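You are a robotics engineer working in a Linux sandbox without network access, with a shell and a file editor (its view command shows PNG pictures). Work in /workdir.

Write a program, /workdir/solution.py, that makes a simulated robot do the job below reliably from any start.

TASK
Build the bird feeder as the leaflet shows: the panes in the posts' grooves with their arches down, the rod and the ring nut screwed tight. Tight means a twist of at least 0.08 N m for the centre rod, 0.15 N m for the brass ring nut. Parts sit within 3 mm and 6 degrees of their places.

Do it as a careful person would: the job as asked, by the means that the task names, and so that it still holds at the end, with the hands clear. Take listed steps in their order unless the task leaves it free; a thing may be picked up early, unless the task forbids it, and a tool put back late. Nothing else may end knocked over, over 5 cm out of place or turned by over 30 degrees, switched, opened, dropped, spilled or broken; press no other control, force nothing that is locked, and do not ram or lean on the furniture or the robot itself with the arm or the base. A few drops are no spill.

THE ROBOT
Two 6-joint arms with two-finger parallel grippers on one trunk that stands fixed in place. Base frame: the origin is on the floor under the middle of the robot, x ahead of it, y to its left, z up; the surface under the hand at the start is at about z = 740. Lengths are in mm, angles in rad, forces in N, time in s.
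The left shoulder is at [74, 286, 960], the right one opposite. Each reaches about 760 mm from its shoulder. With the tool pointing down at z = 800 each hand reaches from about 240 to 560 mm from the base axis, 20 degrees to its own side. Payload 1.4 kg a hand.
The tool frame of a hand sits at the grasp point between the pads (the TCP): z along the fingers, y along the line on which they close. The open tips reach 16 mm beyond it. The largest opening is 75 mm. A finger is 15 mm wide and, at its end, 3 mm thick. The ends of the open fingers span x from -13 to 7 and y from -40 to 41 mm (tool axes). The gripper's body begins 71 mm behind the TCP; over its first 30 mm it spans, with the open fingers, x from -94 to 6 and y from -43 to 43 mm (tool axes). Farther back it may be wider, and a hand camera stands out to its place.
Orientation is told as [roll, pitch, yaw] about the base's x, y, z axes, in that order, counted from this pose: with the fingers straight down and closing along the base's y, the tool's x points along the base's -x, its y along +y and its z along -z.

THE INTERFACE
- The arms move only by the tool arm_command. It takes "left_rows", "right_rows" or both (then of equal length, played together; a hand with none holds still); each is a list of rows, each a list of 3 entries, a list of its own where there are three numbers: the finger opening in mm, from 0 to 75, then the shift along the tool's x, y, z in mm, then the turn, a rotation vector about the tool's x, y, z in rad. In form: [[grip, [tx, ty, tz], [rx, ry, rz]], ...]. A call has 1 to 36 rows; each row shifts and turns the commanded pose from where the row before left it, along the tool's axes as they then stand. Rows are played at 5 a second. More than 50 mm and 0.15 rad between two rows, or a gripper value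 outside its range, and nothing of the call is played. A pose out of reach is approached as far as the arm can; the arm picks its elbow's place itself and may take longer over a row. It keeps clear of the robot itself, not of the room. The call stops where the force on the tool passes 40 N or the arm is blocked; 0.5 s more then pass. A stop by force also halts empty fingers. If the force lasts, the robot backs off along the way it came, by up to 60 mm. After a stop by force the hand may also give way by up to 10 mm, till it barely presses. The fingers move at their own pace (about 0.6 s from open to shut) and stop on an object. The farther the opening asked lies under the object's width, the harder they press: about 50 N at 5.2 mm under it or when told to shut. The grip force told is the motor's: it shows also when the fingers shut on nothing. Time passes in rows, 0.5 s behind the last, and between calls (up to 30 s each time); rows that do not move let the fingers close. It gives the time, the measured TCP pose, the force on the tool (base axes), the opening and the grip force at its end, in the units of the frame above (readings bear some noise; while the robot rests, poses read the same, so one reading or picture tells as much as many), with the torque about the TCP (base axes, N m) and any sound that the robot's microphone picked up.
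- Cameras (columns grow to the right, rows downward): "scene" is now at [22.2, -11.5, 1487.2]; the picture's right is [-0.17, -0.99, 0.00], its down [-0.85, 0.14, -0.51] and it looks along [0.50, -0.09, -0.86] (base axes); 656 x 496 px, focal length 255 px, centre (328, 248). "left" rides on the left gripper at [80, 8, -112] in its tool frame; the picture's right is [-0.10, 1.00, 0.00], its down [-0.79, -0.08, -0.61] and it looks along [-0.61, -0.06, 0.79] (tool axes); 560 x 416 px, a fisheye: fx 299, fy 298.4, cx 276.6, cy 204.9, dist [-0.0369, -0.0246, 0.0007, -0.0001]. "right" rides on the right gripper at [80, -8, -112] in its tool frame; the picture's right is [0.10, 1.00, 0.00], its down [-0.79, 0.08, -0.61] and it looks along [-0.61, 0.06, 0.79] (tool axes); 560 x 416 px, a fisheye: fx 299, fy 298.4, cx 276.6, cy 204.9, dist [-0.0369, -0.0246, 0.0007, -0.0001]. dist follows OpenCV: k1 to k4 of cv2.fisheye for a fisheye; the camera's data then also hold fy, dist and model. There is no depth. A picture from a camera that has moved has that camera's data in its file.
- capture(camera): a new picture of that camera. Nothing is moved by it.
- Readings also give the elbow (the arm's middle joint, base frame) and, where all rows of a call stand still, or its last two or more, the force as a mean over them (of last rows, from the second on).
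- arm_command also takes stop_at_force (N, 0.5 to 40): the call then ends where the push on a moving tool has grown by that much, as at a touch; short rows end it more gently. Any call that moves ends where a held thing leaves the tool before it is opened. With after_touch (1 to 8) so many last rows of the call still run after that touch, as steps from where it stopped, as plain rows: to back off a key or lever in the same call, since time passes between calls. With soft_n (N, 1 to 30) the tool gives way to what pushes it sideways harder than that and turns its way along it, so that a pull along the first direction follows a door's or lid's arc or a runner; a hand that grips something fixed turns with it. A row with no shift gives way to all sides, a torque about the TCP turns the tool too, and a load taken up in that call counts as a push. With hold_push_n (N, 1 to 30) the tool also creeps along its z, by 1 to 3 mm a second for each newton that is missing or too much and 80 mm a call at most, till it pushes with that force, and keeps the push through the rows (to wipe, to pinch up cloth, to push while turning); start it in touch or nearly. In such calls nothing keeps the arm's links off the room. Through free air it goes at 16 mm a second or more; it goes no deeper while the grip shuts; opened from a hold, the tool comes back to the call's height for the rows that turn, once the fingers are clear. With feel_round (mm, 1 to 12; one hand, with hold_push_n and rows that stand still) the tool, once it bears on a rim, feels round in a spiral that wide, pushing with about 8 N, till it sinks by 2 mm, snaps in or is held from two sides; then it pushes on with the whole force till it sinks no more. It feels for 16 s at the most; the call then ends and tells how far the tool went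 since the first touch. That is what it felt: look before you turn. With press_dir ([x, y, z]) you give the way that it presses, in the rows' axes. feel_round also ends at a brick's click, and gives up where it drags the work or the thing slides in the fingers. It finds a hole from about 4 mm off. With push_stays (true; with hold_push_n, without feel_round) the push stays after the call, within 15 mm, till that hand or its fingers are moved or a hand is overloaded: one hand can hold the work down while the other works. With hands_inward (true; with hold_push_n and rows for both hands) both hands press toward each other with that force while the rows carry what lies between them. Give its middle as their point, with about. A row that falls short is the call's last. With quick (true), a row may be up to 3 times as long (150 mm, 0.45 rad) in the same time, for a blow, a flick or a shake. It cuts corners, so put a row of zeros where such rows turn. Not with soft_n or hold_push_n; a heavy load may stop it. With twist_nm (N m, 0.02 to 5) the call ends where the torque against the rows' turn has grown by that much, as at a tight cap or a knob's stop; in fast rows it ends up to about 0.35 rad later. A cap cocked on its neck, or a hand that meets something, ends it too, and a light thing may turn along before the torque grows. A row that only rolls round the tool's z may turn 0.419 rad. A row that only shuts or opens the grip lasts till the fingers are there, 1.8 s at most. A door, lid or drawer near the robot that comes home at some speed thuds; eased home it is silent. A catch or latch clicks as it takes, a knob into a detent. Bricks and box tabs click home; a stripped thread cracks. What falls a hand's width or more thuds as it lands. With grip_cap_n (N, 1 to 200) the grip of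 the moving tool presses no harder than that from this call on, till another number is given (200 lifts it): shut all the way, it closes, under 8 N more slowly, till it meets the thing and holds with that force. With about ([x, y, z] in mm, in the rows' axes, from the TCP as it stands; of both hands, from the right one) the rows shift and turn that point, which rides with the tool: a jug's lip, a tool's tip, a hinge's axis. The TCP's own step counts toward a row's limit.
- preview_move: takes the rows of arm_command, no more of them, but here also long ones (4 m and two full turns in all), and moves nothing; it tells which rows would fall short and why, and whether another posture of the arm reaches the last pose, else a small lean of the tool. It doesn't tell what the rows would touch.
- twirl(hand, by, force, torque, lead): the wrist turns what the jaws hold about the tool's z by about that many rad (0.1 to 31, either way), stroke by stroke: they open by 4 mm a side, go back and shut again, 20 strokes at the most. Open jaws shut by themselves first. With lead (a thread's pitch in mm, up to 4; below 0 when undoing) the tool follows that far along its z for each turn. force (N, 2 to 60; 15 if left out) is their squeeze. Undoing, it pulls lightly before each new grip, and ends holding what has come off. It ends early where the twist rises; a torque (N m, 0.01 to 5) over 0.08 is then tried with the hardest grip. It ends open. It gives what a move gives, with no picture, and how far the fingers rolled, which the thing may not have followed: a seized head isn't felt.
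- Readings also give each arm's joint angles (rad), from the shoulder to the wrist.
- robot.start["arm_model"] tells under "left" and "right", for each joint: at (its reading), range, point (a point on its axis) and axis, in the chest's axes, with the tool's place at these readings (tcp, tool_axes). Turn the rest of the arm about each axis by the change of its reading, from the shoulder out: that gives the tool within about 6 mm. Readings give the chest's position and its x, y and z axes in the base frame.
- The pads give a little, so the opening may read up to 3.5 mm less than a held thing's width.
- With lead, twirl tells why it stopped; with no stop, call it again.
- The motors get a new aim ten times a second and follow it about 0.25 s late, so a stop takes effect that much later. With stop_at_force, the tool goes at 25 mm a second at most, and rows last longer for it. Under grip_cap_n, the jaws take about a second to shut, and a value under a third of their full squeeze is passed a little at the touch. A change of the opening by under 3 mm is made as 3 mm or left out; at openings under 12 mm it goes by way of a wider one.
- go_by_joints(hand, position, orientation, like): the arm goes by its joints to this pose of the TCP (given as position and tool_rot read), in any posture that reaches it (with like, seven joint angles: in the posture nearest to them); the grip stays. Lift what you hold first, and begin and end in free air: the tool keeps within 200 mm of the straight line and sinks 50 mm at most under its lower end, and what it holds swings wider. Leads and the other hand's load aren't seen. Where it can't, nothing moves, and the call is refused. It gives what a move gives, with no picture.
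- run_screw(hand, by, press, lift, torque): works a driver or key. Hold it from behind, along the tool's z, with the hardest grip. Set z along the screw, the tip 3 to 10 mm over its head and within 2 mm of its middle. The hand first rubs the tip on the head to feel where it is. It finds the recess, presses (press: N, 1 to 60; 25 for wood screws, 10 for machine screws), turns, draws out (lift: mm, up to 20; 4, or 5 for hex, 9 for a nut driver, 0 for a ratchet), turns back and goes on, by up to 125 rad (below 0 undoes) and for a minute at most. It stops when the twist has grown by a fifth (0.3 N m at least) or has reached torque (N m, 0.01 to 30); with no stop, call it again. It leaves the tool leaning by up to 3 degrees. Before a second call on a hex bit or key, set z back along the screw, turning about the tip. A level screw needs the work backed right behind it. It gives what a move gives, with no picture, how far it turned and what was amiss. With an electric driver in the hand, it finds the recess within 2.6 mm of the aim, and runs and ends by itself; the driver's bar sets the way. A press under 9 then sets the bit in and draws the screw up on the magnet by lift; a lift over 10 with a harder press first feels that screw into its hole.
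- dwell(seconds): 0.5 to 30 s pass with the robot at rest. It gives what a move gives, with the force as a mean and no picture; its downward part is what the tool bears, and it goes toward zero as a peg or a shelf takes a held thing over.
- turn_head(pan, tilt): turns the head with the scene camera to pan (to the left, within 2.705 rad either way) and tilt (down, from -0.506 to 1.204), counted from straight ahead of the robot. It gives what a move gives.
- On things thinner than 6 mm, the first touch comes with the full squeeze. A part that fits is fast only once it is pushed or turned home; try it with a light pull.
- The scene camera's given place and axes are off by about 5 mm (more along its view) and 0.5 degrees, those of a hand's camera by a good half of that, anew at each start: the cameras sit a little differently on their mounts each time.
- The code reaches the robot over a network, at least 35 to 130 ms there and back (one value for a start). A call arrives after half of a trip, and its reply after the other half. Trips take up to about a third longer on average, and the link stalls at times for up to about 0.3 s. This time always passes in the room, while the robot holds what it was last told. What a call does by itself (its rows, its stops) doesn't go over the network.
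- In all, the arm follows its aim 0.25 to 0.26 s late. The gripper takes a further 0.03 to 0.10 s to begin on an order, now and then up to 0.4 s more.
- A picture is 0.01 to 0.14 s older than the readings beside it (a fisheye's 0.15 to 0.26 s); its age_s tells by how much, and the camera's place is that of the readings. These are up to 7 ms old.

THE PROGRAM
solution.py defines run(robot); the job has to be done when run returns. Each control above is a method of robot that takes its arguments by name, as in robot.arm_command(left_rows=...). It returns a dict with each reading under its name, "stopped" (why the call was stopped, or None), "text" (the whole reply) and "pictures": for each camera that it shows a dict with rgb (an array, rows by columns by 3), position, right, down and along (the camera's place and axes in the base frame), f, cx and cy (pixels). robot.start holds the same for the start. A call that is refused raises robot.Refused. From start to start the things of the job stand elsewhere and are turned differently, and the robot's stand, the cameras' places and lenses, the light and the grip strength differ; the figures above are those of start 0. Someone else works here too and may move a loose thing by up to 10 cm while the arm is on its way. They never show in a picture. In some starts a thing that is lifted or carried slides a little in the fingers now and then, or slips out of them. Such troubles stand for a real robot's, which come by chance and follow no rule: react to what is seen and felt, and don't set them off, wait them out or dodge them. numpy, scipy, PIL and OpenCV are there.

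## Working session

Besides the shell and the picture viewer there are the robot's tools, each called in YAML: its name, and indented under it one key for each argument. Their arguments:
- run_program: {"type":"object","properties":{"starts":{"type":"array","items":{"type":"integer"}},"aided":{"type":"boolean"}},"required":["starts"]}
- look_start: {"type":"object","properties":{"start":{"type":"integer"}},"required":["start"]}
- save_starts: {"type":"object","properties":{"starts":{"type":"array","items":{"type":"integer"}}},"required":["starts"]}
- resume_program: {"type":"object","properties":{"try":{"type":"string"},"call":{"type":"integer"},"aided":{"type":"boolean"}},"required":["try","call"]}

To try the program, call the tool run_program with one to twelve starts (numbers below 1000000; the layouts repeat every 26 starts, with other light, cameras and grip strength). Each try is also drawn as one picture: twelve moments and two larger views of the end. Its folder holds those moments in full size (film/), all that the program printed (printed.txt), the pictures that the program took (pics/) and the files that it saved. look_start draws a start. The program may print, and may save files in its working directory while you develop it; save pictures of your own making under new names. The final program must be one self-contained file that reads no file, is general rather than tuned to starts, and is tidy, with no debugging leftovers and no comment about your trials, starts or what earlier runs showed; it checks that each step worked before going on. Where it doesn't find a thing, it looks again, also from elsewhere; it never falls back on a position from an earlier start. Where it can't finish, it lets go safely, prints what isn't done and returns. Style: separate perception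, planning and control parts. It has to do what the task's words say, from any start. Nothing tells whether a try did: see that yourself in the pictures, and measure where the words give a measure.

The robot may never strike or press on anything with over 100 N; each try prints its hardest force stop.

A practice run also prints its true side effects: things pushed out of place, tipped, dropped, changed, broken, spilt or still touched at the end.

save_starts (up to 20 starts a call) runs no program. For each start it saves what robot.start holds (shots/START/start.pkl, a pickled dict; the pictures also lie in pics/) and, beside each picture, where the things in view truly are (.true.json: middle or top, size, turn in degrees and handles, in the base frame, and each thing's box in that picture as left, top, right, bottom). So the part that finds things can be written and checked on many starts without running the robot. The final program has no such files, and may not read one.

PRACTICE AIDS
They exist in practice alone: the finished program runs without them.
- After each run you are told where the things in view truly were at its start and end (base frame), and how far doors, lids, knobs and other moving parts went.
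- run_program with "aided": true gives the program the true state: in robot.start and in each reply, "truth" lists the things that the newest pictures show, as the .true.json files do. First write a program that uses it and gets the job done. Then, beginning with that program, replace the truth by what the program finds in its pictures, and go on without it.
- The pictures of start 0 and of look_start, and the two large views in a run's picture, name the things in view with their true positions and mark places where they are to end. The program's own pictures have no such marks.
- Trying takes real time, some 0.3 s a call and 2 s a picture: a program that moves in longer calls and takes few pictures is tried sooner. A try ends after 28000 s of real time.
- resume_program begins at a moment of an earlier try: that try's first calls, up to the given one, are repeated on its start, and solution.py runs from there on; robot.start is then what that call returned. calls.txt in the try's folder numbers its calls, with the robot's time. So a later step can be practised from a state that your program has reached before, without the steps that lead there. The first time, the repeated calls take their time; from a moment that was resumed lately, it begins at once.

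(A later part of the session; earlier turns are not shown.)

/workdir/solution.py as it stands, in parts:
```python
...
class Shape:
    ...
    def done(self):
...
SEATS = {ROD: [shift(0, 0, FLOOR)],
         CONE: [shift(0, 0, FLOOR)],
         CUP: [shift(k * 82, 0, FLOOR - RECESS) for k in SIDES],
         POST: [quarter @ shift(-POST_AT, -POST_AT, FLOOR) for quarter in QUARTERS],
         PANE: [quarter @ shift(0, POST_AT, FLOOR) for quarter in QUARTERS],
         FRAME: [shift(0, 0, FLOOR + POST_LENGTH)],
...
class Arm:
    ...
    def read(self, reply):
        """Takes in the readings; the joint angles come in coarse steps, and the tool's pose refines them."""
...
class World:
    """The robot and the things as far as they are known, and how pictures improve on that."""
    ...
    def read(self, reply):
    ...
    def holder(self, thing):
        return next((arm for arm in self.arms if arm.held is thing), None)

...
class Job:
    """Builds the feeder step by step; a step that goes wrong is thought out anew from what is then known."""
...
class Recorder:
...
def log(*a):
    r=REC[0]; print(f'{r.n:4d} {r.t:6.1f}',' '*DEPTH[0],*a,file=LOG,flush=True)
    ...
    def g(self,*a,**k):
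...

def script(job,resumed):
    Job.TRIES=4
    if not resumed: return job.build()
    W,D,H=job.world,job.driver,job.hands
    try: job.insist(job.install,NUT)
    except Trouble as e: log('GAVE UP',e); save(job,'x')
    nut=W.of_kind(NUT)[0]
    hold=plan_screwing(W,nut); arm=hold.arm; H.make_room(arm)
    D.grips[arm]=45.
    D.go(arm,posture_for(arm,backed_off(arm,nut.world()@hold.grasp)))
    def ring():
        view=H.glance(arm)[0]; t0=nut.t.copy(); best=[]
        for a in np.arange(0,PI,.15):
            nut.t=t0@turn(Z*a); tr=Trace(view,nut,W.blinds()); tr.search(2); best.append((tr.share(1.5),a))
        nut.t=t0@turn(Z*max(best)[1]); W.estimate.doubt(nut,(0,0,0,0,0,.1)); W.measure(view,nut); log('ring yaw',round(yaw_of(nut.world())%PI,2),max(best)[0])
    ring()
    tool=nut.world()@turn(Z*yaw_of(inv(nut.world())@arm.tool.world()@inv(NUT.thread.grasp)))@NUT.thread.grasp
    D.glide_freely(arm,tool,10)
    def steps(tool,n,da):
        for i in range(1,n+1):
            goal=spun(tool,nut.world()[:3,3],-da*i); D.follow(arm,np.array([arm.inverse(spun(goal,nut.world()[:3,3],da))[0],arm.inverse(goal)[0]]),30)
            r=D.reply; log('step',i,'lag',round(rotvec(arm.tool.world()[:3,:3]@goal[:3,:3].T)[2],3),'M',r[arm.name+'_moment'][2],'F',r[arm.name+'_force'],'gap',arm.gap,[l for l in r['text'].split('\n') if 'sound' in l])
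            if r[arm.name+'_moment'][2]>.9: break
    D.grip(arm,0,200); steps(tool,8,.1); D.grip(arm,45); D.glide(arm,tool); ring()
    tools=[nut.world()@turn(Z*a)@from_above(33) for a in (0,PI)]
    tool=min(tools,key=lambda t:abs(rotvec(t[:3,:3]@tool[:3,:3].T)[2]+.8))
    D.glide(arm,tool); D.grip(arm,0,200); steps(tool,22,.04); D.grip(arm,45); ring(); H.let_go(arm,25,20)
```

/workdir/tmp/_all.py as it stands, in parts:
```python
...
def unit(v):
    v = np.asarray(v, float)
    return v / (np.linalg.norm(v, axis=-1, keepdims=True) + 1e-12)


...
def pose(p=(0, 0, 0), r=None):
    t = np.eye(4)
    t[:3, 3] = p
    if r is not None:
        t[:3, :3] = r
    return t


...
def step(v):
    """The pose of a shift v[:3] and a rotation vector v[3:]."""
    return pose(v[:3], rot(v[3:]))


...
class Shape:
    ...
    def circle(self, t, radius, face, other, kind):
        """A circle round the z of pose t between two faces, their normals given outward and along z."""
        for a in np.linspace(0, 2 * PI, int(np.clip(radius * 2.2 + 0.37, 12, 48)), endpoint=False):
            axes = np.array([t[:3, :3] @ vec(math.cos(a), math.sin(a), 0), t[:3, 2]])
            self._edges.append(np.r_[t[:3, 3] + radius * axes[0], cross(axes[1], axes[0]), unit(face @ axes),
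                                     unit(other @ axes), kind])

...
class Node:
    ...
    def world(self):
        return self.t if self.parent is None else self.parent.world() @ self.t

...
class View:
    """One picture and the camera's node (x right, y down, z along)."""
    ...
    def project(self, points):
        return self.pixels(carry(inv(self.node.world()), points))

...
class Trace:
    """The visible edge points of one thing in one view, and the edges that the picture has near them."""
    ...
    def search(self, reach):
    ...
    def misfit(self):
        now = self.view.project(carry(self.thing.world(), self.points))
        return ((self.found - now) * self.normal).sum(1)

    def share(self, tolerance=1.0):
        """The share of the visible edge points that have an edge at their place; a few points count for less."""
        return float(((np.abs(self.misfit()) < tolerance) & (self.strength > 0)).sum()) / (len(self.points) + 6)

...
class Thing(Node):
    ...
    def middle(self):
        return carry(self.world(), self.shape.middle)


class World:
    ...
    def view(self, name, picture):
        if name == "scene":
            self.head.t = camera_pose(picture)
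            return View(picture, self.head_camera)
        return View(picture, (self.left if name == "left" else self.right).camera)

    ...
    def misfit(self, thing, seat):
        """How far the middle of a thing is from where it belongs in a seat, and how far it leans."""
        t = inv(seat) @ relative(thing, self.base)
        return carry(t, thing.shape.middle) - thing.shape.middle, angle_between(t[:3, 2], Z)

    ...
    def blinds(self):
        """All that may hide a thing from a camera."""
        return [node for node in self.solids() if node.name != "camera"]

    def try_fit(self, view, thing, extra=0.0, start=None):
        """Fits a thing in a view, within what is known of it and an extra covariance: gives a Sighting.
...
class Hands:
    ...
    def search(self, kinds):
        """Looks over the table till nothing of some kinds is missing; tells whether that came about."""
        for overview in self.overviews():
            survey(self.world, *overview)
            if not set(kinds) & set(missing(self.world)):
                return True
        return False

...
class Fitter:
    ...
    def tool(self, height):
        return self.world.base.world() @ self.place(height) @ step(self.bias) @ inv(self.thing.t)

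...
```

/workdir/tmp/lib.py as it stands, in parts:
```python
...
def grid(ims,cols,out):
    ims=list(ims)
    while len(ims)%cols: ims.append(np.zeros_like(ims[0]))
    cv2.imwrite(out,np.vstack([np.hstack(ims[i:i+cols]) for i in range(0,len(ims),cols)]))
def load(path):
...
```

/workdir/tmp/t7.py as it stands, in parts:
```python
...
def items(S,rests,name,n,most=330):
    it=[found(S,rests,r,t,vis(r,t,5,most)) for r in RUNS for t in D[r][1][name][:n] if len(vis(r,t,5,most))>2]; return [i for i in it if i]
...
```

View /workdir/tmp/o.png

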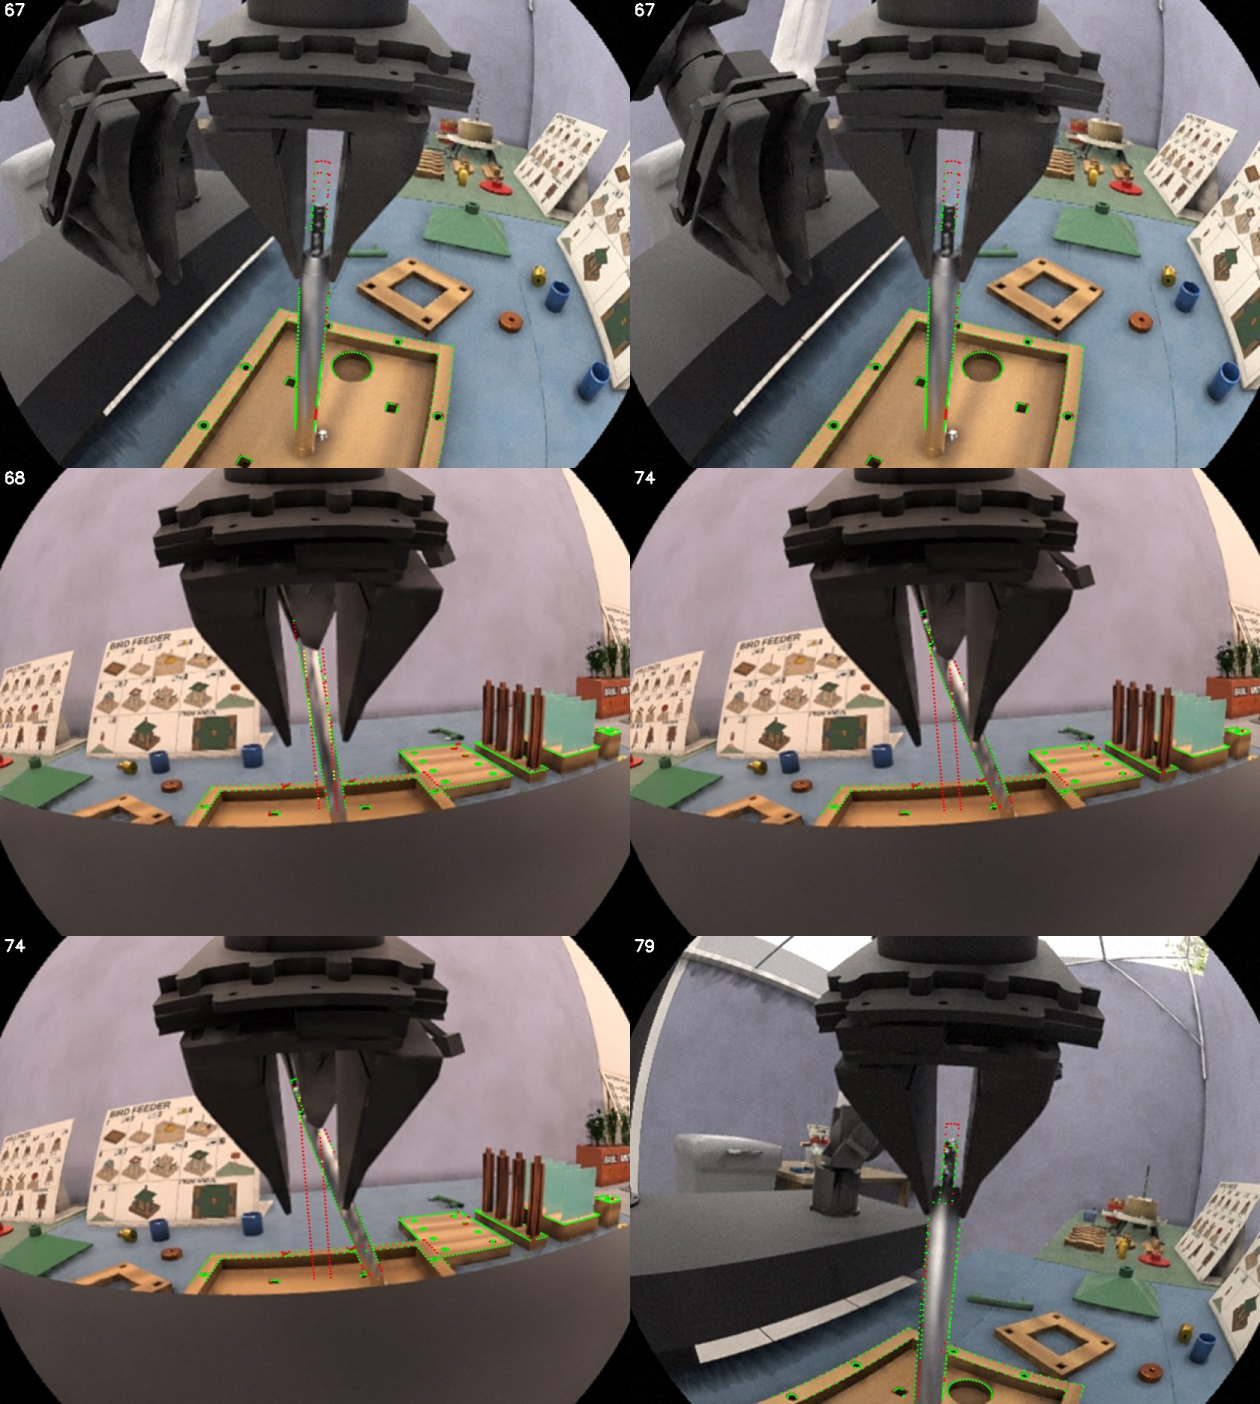

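```bash
cd /workdir/tmp; cat rec.py; ls -la ../runs/025_start6/*.pkl | tail -3; df -h /workdir /tmp | cat; free -m
```

```text
# ---- development recorder
import pickle,time,os,zlib
np.set_printoptions(precision=2,suppress=True,linewidth=200)
class Recorder:
    def __init__(s,robot):
        s.r=robot; s.start=robot.start; s.Refused=robot.Refused; s.f=open('log.pkl','wb'); s.n=0; s.tag=''; s.t=0; s.wait=0
        s.put(('start',{},robot.start,''))
    def put(s,x):
        r=dict(x[2]); r['pictures']={k:{**p,'rgb':cv2.imencode('.png',p['rgb'])[1]} for k,p in r.get('pictures',{}).items()}
        pickle.dump((x[0],x[1],r,x[3]),s.f); s.f.flush()
    def __getattr__(s,name):
        def call(**kw):
            t=time.time(); r=getattr(s.r,name)(**kw); s.wait+=time.time()-t; s.n+=1; s.t=r.get('time',s.t); s.put((name,kw,r,s.tag)); return r
        return call
-rw-r--r-- 1 agent agent   711417 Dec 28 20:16 ../runs/025_start6/cp0877.pkl
-rw-r--r-- 1 agent agent   711431 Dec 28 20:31 ../runs/025_start6/cp0988.pkl
-rw-r--r-- 1 agent agent 98391041 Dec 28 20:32 ../runs/025_start6/log.pkl
Filesystem      Size  Used Avail Use% Mounted on
/dev/vda        252G  4.6G   77G   6% /
/dev/vda        252G  4.6G   77G   6% /
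               total        used        free      shared  buff/cache   available
Mem:            3984         339        3383          13         499        3645
Swap:              0           0           0
```

```bash
cd /workdir/tmp; cat > replay.py <<'EOF'
# replay.py RUN : reruns the run's own program on its logged replies, dumps the world before the measurements of each picture
import sys,os,pickle,cv2,types,numpy as np
run=sys.argv[1]; out=f'/tmp/snap/{run}'; os.makedirs(out,exist_ok=True); os.chdir(out)
def entries():
    with open(f'/workdir/runs/{run}/log.pkl','rb') as f:
        while True:
            try: x=pickle.load(f)
            except EOFError: return
            for p in x[2].get('pictures',{}).values(): p['rgb']=cv2.imdecode(p['rgb'],1)
            yield x
src=open(f'/workdir/runs/{run}/solution.py').read()
main,tail=src.split('# ---- development recorder'); script='def script('+tail.split('def script(')[-1]
M=types.ModuleType('sol'); sys.modules['sol']=M; exec(main,M.__dict__); exec(script,M.__dict__)
class Done(BaseException): pass
class Fake:
    class Refused(Exception): pass
    def __init__(s): s.it=entries(); s.start=next(s.it)[2]; s.n=0
    def __getattr__(s,name):
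        def call(**kw):
            e=next(s.it,None); s.n+=1
            if e is None or e[0]!=name: print('ends at',s.n); raise Done
            if name=='capture': s.last=(kw['camera'],e[2]['pictures'][kw['camera']])
            return e[2]
        return call
R=Fake(); g={}
for k,v in M.__dict__.items():
    if isinstance(v,M.Kind): g[id(v)]=(k,); g[id(v.shape)]=(k,'shape')
for k,v in M.SEATS.items():
    for i,s in enumerate(v): g[id(s)]=(g[id(k)][0],i)
class P(pickle.Pickler):
    def persistent_id(s,o):
        if isinstance(o,type) and o.__module__=='sol': return ('cls',o.__name__)
        return g.get(id(o))
_m=M.World.measure; done=set(); index=open('index.txt','w')
def measure(self,view,thing,least=.5,wider=None,axes=None,start=None):
    if R.n and thing in self.things and thing.kind.name!='base':
        if R.n not in done:
            done.add(R.n); cam,p=R.last; P(open(f'{R.n:04d}.pkl','wb')).dump((self,cam,{**p,'rgb':cv2.imencode('.png',p['rgb'])[1]}))
        print(R.n,R.last[0],self.things.index(thing),thing.name.replace(' ','_'),'held' if self.holder(thing) else 'seated' if thing.seat is not None else 'loose',sys._getframe(1).f_code.co_name,sys._getframe(2).f_code.co_name,sys._getframe(3).f_code.co_name,file=index,flush=True)
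    return _m(self,view,thing,least,wider,axes,start)
M.World.measure=measure
try: M.script(M.Job(R),False)
except (Done,M.Trouble) as e: print(run,R.n,repr(e))
EOF
(for s in 1 2 3 5 6; do OMP_NUM_THREADS=1 OPENBLAS_NUM_THREADS=1 python3 replay.py 025_start$s; done > /tmp/rp1.txt 2>&1 &
for s in 8 9 10 11; do OMP_NUM_THREADS=1 OPENBLAS_NUM_THREADS=1 python3 replay.py 025_start$s; done > /tmp/rp2.txt 2>&1; wait); grep -v Trying /tmp/rp1.txt /tmp/rp2.txt; du -sh /tmp/snap
```

```text
/tmp/rp1.txt:025_start1 336 Trouble('the cup is out of reach')
/tmp/rp1.txt:025_start2 1043 Trouble('no free place for the perch')
/tmp/rp1.txt:025_start3 805 Trouble("the frame doesn't go in")
/tmp/rp1.txt:025_start5 992 Trouble('no way to the seat for the perch')
/tmp/rp2.txt:025_start9 571 Trouble('the pane is out of reach')
/tmp/rp2.txt:025_start10 850 Trouble('the perch is out of reach')
/tmp/rp2.txt:025_start11 516 Trouble('no way to the seat for the pane')
2.1G	/tmp/snap
```

```bash
cd /workdir/tmp; cat > snap.py <<'EOF'
from lib import *
import _all,os
class U(pickle.Unpickler):
    def persistent_load(s,k):
        if k[0]=='cls': return getattr(_all,k[1])
        o=getattr(_all,k[0])
        return o if len(k)==1 else o.shape if k[1]=='shape' else SEATS[o][k[1]]
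def snap(run,n):
    W,cam,p=U(open(f'/tmp/snap/{run}/{n:04d}.pkl','rb')).load(); p['rgb']=cv2.imdecode(p['rgb'],1)
    return W,View(p,W.head_camera if cam=='scene' else getattr(W,cam).camera)
def index(pat='025_*'):
    for d in sorted(glob.glob('/tmp/snap/'+pat)):
        for l in open(d+'/index.txt'):
            a=l.split(); yield (os.path.basename(d),int(a[0]),a[1],int(a[2]),*a[3:])
def crop(view,th,W,label='',half=None,size=300):
    tr=Trace(view,th,W.blinds()); tr.search(2); ok=(np.abs(tr.misfit())<1)&(tr.strength>0)
    u=tr.pixels if len(tr.pixels) else view.project(th.middle()[None]); c=(u.min(0)+u.max(0))/2; half=half or int(min(max((u.max(0)-u.min(0)).max()/2+22,40),200))
    x0,y0=np.clip(np.rint(c-half).astype(int),0,view.size-2*half); sc=size/2/half
    im=cv2.resize(view.rgb[y0:y0+2*half,x0:x0+2*half,::-1].astype(np.uint8),(size,size),interpolation=cv2.INTER_CUBIC)
    for p,o in zip(tr.pixels,ok): cv2.circle(im,tuple(np.rint(((p-(x0,y0)+.5)*sc-.5)*16).astype(int)),14,(0,255,0) if o else (0,0,255),-1,cv2.LINE_AA,4)
    im=np.ascontiguousarray(im[::-1,::-1]); cv2.putText(im,label,(3,14),0,.45,(255,255,255),1); return im
EOF
cat > p6.py <<'EOF'
from snap import *
ims=[]
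for run,n,cam,i,name,state,*who in index():
    if state!='held' or not ({'check_held','approach','post_witness'}&set(who)): continue
    W,v=snap(run,n); th=W.things[i]; arm=W.holder(th); tool=arm.tool.world()
    seen=W.try_fit(v,th); t0=th.t@step(seen.result[3])
    g=unit(tool[:3,:3].T@-Z*(1,0,1)); prof=[]; ss=np.arange(-6,27,1.)
    for s in ss:
        th.t=pose(g*s)@t0; tr=Trace(v,th,W.blinds()); tr.search(2); prof.append(tr.share())
    prof=np.array(prof); b=prof.argmax()
    if abs(ss[b])>2.5 and prof[b]>prof[6]+.02:
        th.t=t0; print(run,n,cam,name,who[-1],seen.count,prof[6].round(2),ss[b],prof[b].round(2),flush=True); ims.append(crop(v,th,W,f'{run[9:]} {n} {ss[b]}'))
grid(ims,6,'o.png')
EOF
time python3 p6.py
```

```text
025_start11 58 right rod take 109 0.78 9.0 0.86
025_start11 60 right rod approach 109 0.7 8.0 0.8
025_start11 62 left rod post_witness 94 0.84 -5.0 0.88
025_start11 79 right rod approach 94 0.63 7.0 0.71
025_start11 471 right pane approach 85 0.8 -4.0 0.85
025_start3 69 right rod approach 106 0.73 10.0 0.8
025_start3 71 left rod post_witness 90 0.89 -4.0 0.91
025_start3 353 left post post_witness 6 0.42 6.0 0.5
025_start3 374 right pane take 85 0.89 4.0 0.93
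025_start5 102 right rod approach 105 0.57 7.0 0.63
025_start5 525 right pane approach 85 0.65 3.0 0.7
025_start6 385 left post post_witness 74 0.64 -4.0 0.69
025_start6 441 left post post_witness 44 0.7 -3.0 0.74
025_start6 760 left perch approach 47 0.6 5.0 0.77
025_start8 248 right post take 102 0.73 -4.0 0.76
025_start8 406 right pane approach 81 0.79 -4.0 0.81
025_start8 492 right pane take 75 0.64 6.0 0.67
025_start8 494 right pane approach 74 0.75 5.0 0.77
025_start9 512 right pane approach 84 0.81 4.0 0.83
real	1m1.733s
user	1m0.886s
sys	0m0.416s
```

View /workdir/tmp/o.png

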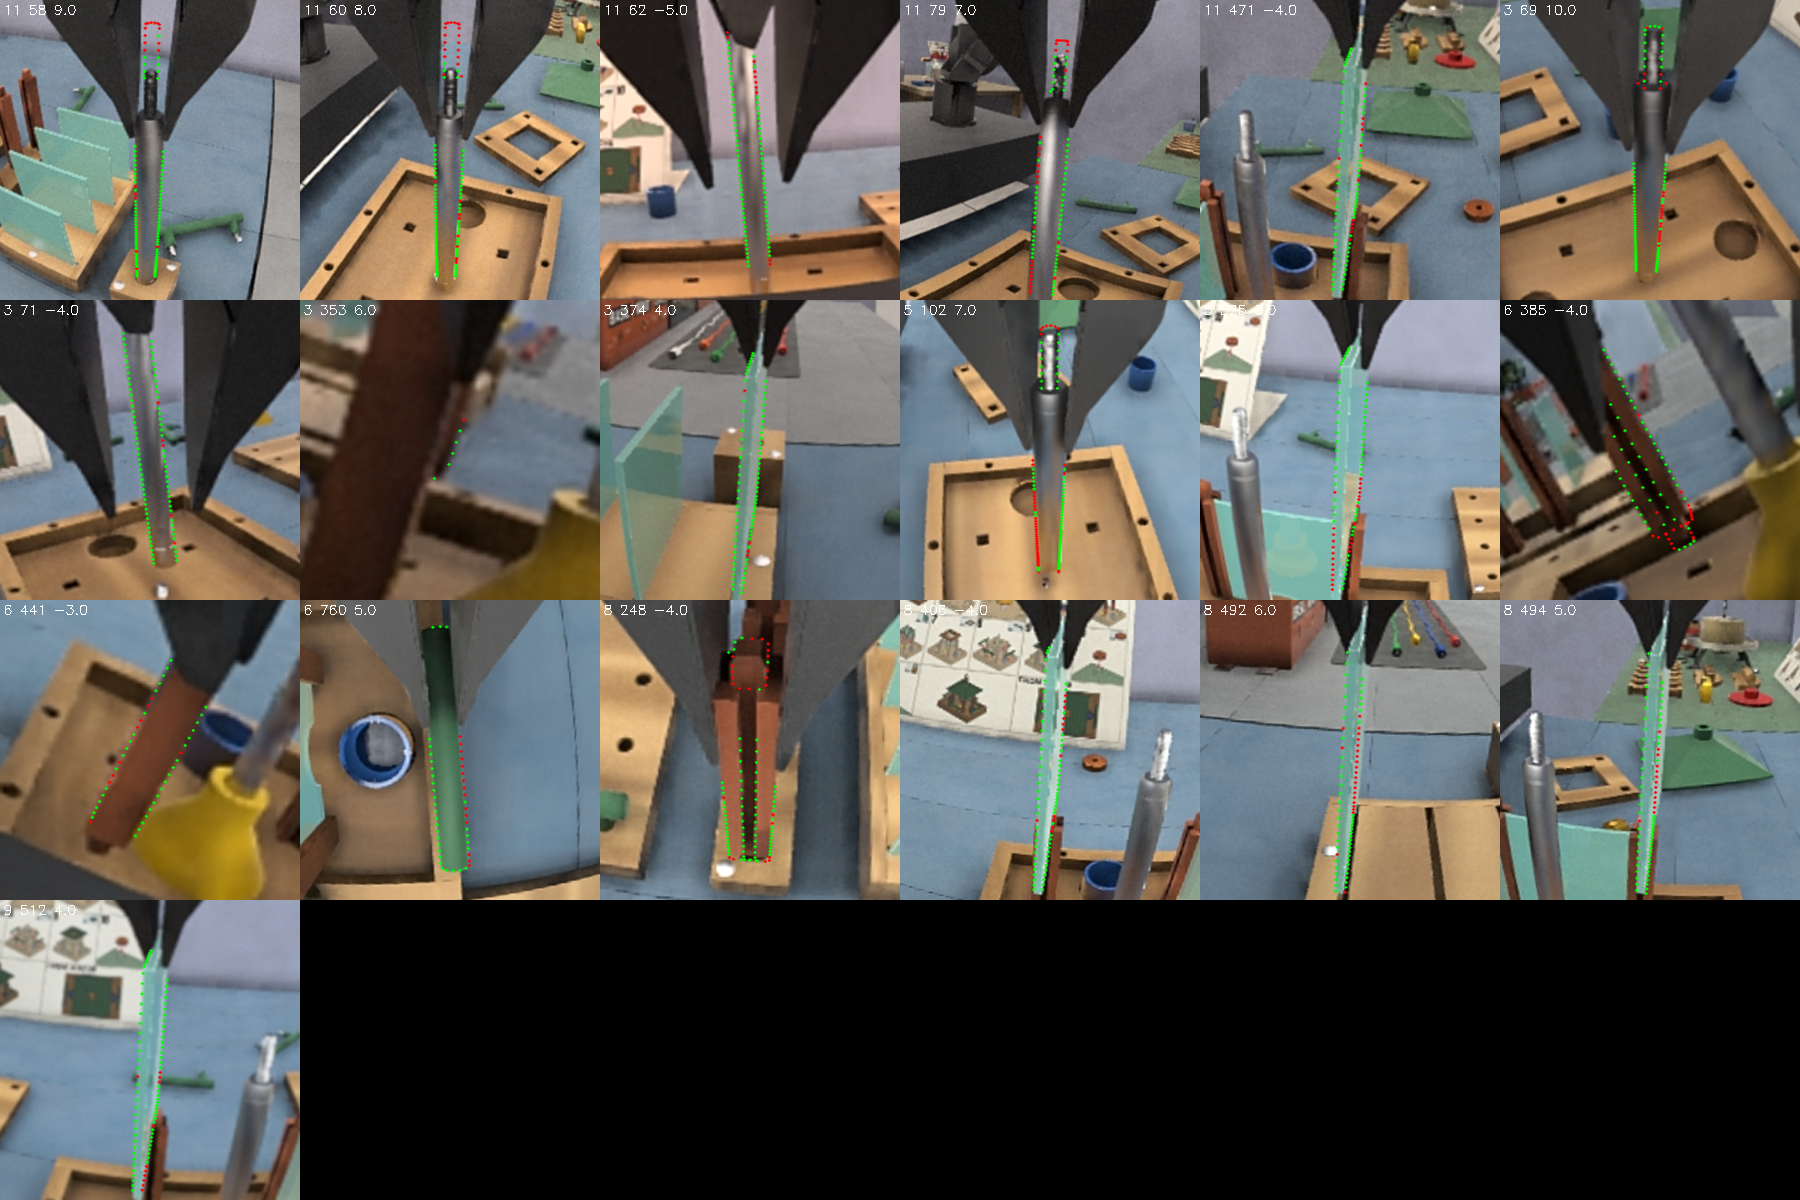

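```bash
cd /workdir; for s in 1 2 3 5 6 8 9 10 11; do echo "== $s"; awk '/install cone/{exit} / grip \(36/{sp=$NF} / grip \(0,30/{for(i=1;i<=NF;i++) if($i=="F") F=$(i+1)} /stroke/{printf "%s:%.2f/%.2f ", $4,$6,sp; y=$9} END{print " F",F,"yaw",y}' runs/025_start$s/dev.txt; done; for s in 6 8; do awk '/install nut/{go=1} go&&/ grip \(47/{sp=$NF} go&&/stroke/{printf "%s:%.2f/%.2f ", $4,$6,sp} END{print ""}' runs/025_start$s/dev.txt; done;  awk '/install cone/{exit} /stroke/{printf "%s ", $9}' runs/025_start1/dev.txt
```

```text
== 1
44:0.01/0.04 44:0.00/0.04 44:-0.01/0.05 44:0.01/0.04 44:-0.01/0.05 44:0.01/0.07 44:0.01/0.06 44:0.06/0.01 44:0.05/0.03 44:0.01/0.04 44:0.03/0.08 44:0.11/0.08 44:0.06/0.13 44:0.06/0.06 44:0.05/0.09 44:0.04/0.08 44:0.13/0.06 44:0.04/0.06 44:0.02/0.07 44:0.09/0.11 44:0.10/0.00 44:0.02/0.07 44:0.07/0.07 44:0.04/0.07 44:0.04/0.10 44:0.09/0.09 44:0.07/0.09 44:0.04/0.08 44:0.03/0.00 44:0.14/0.11 44:0.08/0.10 44:0.00/0.01 44:0.10/0.12  F 26.6 yaw -0.021
== 2
44:0.03/-0.01 44:0.01/-0.02 44:0.00/0.03 44:0.01/-0.00 44:0.06/0.02 44:-0.01/0.05 44:-0.01/0.04 44:0.03/-0.01 44:-0.05/0.03 44:0.05/0.04 44:0.10/0.10 44:0.03/-0.01 44:0.04/0.01 44:0.13/0.09 44:0.06/0.10 44:0.07/0.00 44:0.05/0.09 44:0.03/0.08 44:0.22/0.01  F 26.5 yaw 1.576
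== 3
44:0.04/0.00 44:0.04/0.02 44:0.02/0.02 44:-0.04/0.02 44:-0.01/0.03 44:0.07/0.01 44:0.06/0.01 44:0.00/0.03 44:-0.07/0.08 44:-0.01/0.03 44:0.13/0.06 44:0.15/0.14 44:0.12/0.17  F 26.0 yaw 0.023
== 5
44:0.01/0.02 44:0.05/0.10 44:0.00/0.00 44:-0.05/0.02 44:0.00/0.00 44:0.00/0.02 44:0.00/-0.00 44:-0.07/0.00 44:0.08/0.05 44:-0.03/0.01 44:0.06/0.04 44:0.04/0.04 44:0.02/0.04 44:0.08/0.16 44:0.08/0.04 44:0.01/0.09 44:0.04/0.04 44:0.10/0.12 44:0.08/0.07 44:0.07/0.13 44:0.09/0.15  F 27.5 yaw 1.565
== 6
44:-0.01/0.01 44:0.06/0.02 44:-0.05/0.06 44:0.00/0.09 44:0.05/-0.01 44:0.03/0.01 44:-0.01/0.04 44:-0.05/0.04 44:-0.04/0.02 44:0.08/0.08 44:0.01/0.07 44:0.07/0.07 44:0.03/-0.01 44:0.05/0.08 44:0.06/0.05 44:0.05/0.08 44:0.05/0.19 44:0.02/0.10 44:0.07/0.02 44:0.02/-0.00 44:0.00/0.07 44:0.08/0.01 44:0.04/0.10 44:0.07/0.09 44:0.06/0.09 44:0.08/0.08 44:0.02/0.08 44:0.06/0.06 44:0.06/-0.01 44:0.07/0.11 44:0.11/0.11 44:0.04/0.07 44:0.07/0.08 44:0.06/0.11 44:0.06/0.08 44:0.10/0.06 44:0.12/0.07  F 26.3 yaw 3.121
== 8
44:0.01/0.03 44:0.00/0.04 44:0.03/0.04 44:0.02/-0.02 44:0.07/-0.00 44:0.05/0.07 44:-0.05/0.06 44:-0.01/0.04 44:-0.03/0.03 44:0.00/-0.00 44:0.08/0.07 44:0.06/0.05 44:0.10/0.06 44:0.12/0.08  F 26.3 yaw 0.024
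== 9
44:0.08/0.05 44:0.05/0.06 44:0.05/-0.00 44:0.05/0.06 44:0.02/0.07 44:0.05/-0.02 44:-0.02/0.05 44:0.03/0.03 44:0.01/-0.00 44:0.12/0.14 44:0.05/0.09 44:0.06/0.12 44:0.11/-0.01  F 26.4 yaw 1.571
== 10
44:0.01/0.03 44:0.00/0.02 44:-0.05/0.02 44:0.04/0.05 44:0.03/0.03 44:-0.01/0.00 44:0.05/0.02 44:0.04/0.03 44:0.02/0.00 44:-0.03/0.01 44:0.06/0.09 44:0.03/0.10 44:0.07/0.04 44:0.06/0.07 44:0.03/-0.01 44:0.05/0.09 44:0.07/0.07 44:0.06/0.07 44:0.02/-0.01 44:0.04/0.14 44:0.06/0.10 44:0.08/0.07 44:0.04/0.08 44:0.13/0.14 44:0.14/0.16 44:0.12/0.15 44:0.16/0.16 44:0.12/0.17  F 27.1 yaw 1.582
== 11
44:0.01/-0.02 44:0.01/-0.01 44:0.02/-0.00 44:0.03/0.03 44:0.01/-0.00 44:-0.01/0.06 44:0.02/0.05 44:0.04/-0.02 44:0.02/-0.00 44:-0.03/0.01 44:0.14/0.16 44:0.24/0.10  F 29.3 yaw 1.561
44:0.06/0.00 44:0.03/-0.02 44:0.06/0.04 44:0.03/0.03 44:0.06/0.06 44:-0.01/0.03 44:0.05/0.04 44:0.07/0.01 44:-0.01/0.05 44:0.03/0.05 44:0.12/0.24 44:0.20/0.23 44:0.31/0.25 
44:0.07/0.01 44:-0.03/0.06 44:-0.03/0.07 44:0.02/0.08 44:0.00/0.07 44:-0.05/0.10 44:0.02/0.04 44:0.09/0.12 44:0.03/0.04 44:0.03/0.13 44:0.30/0.36 44:0.44/0.38 
-0.02 -0.02 -0.021 -0.021 -0.021 -0.021 -0.021 -0.021 -0.021 -0.021 -0.021 -0.02 -0.02 -0.02 -0.021 -0.021 -0.021 -0.021 -0.021 -0.021 -0.021 -0.021 -0.021 -0.021 -0.021 -0.021 -0.021 -0.021 -0.021 -0.021 -0.021 -0.021 -0.021 
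```

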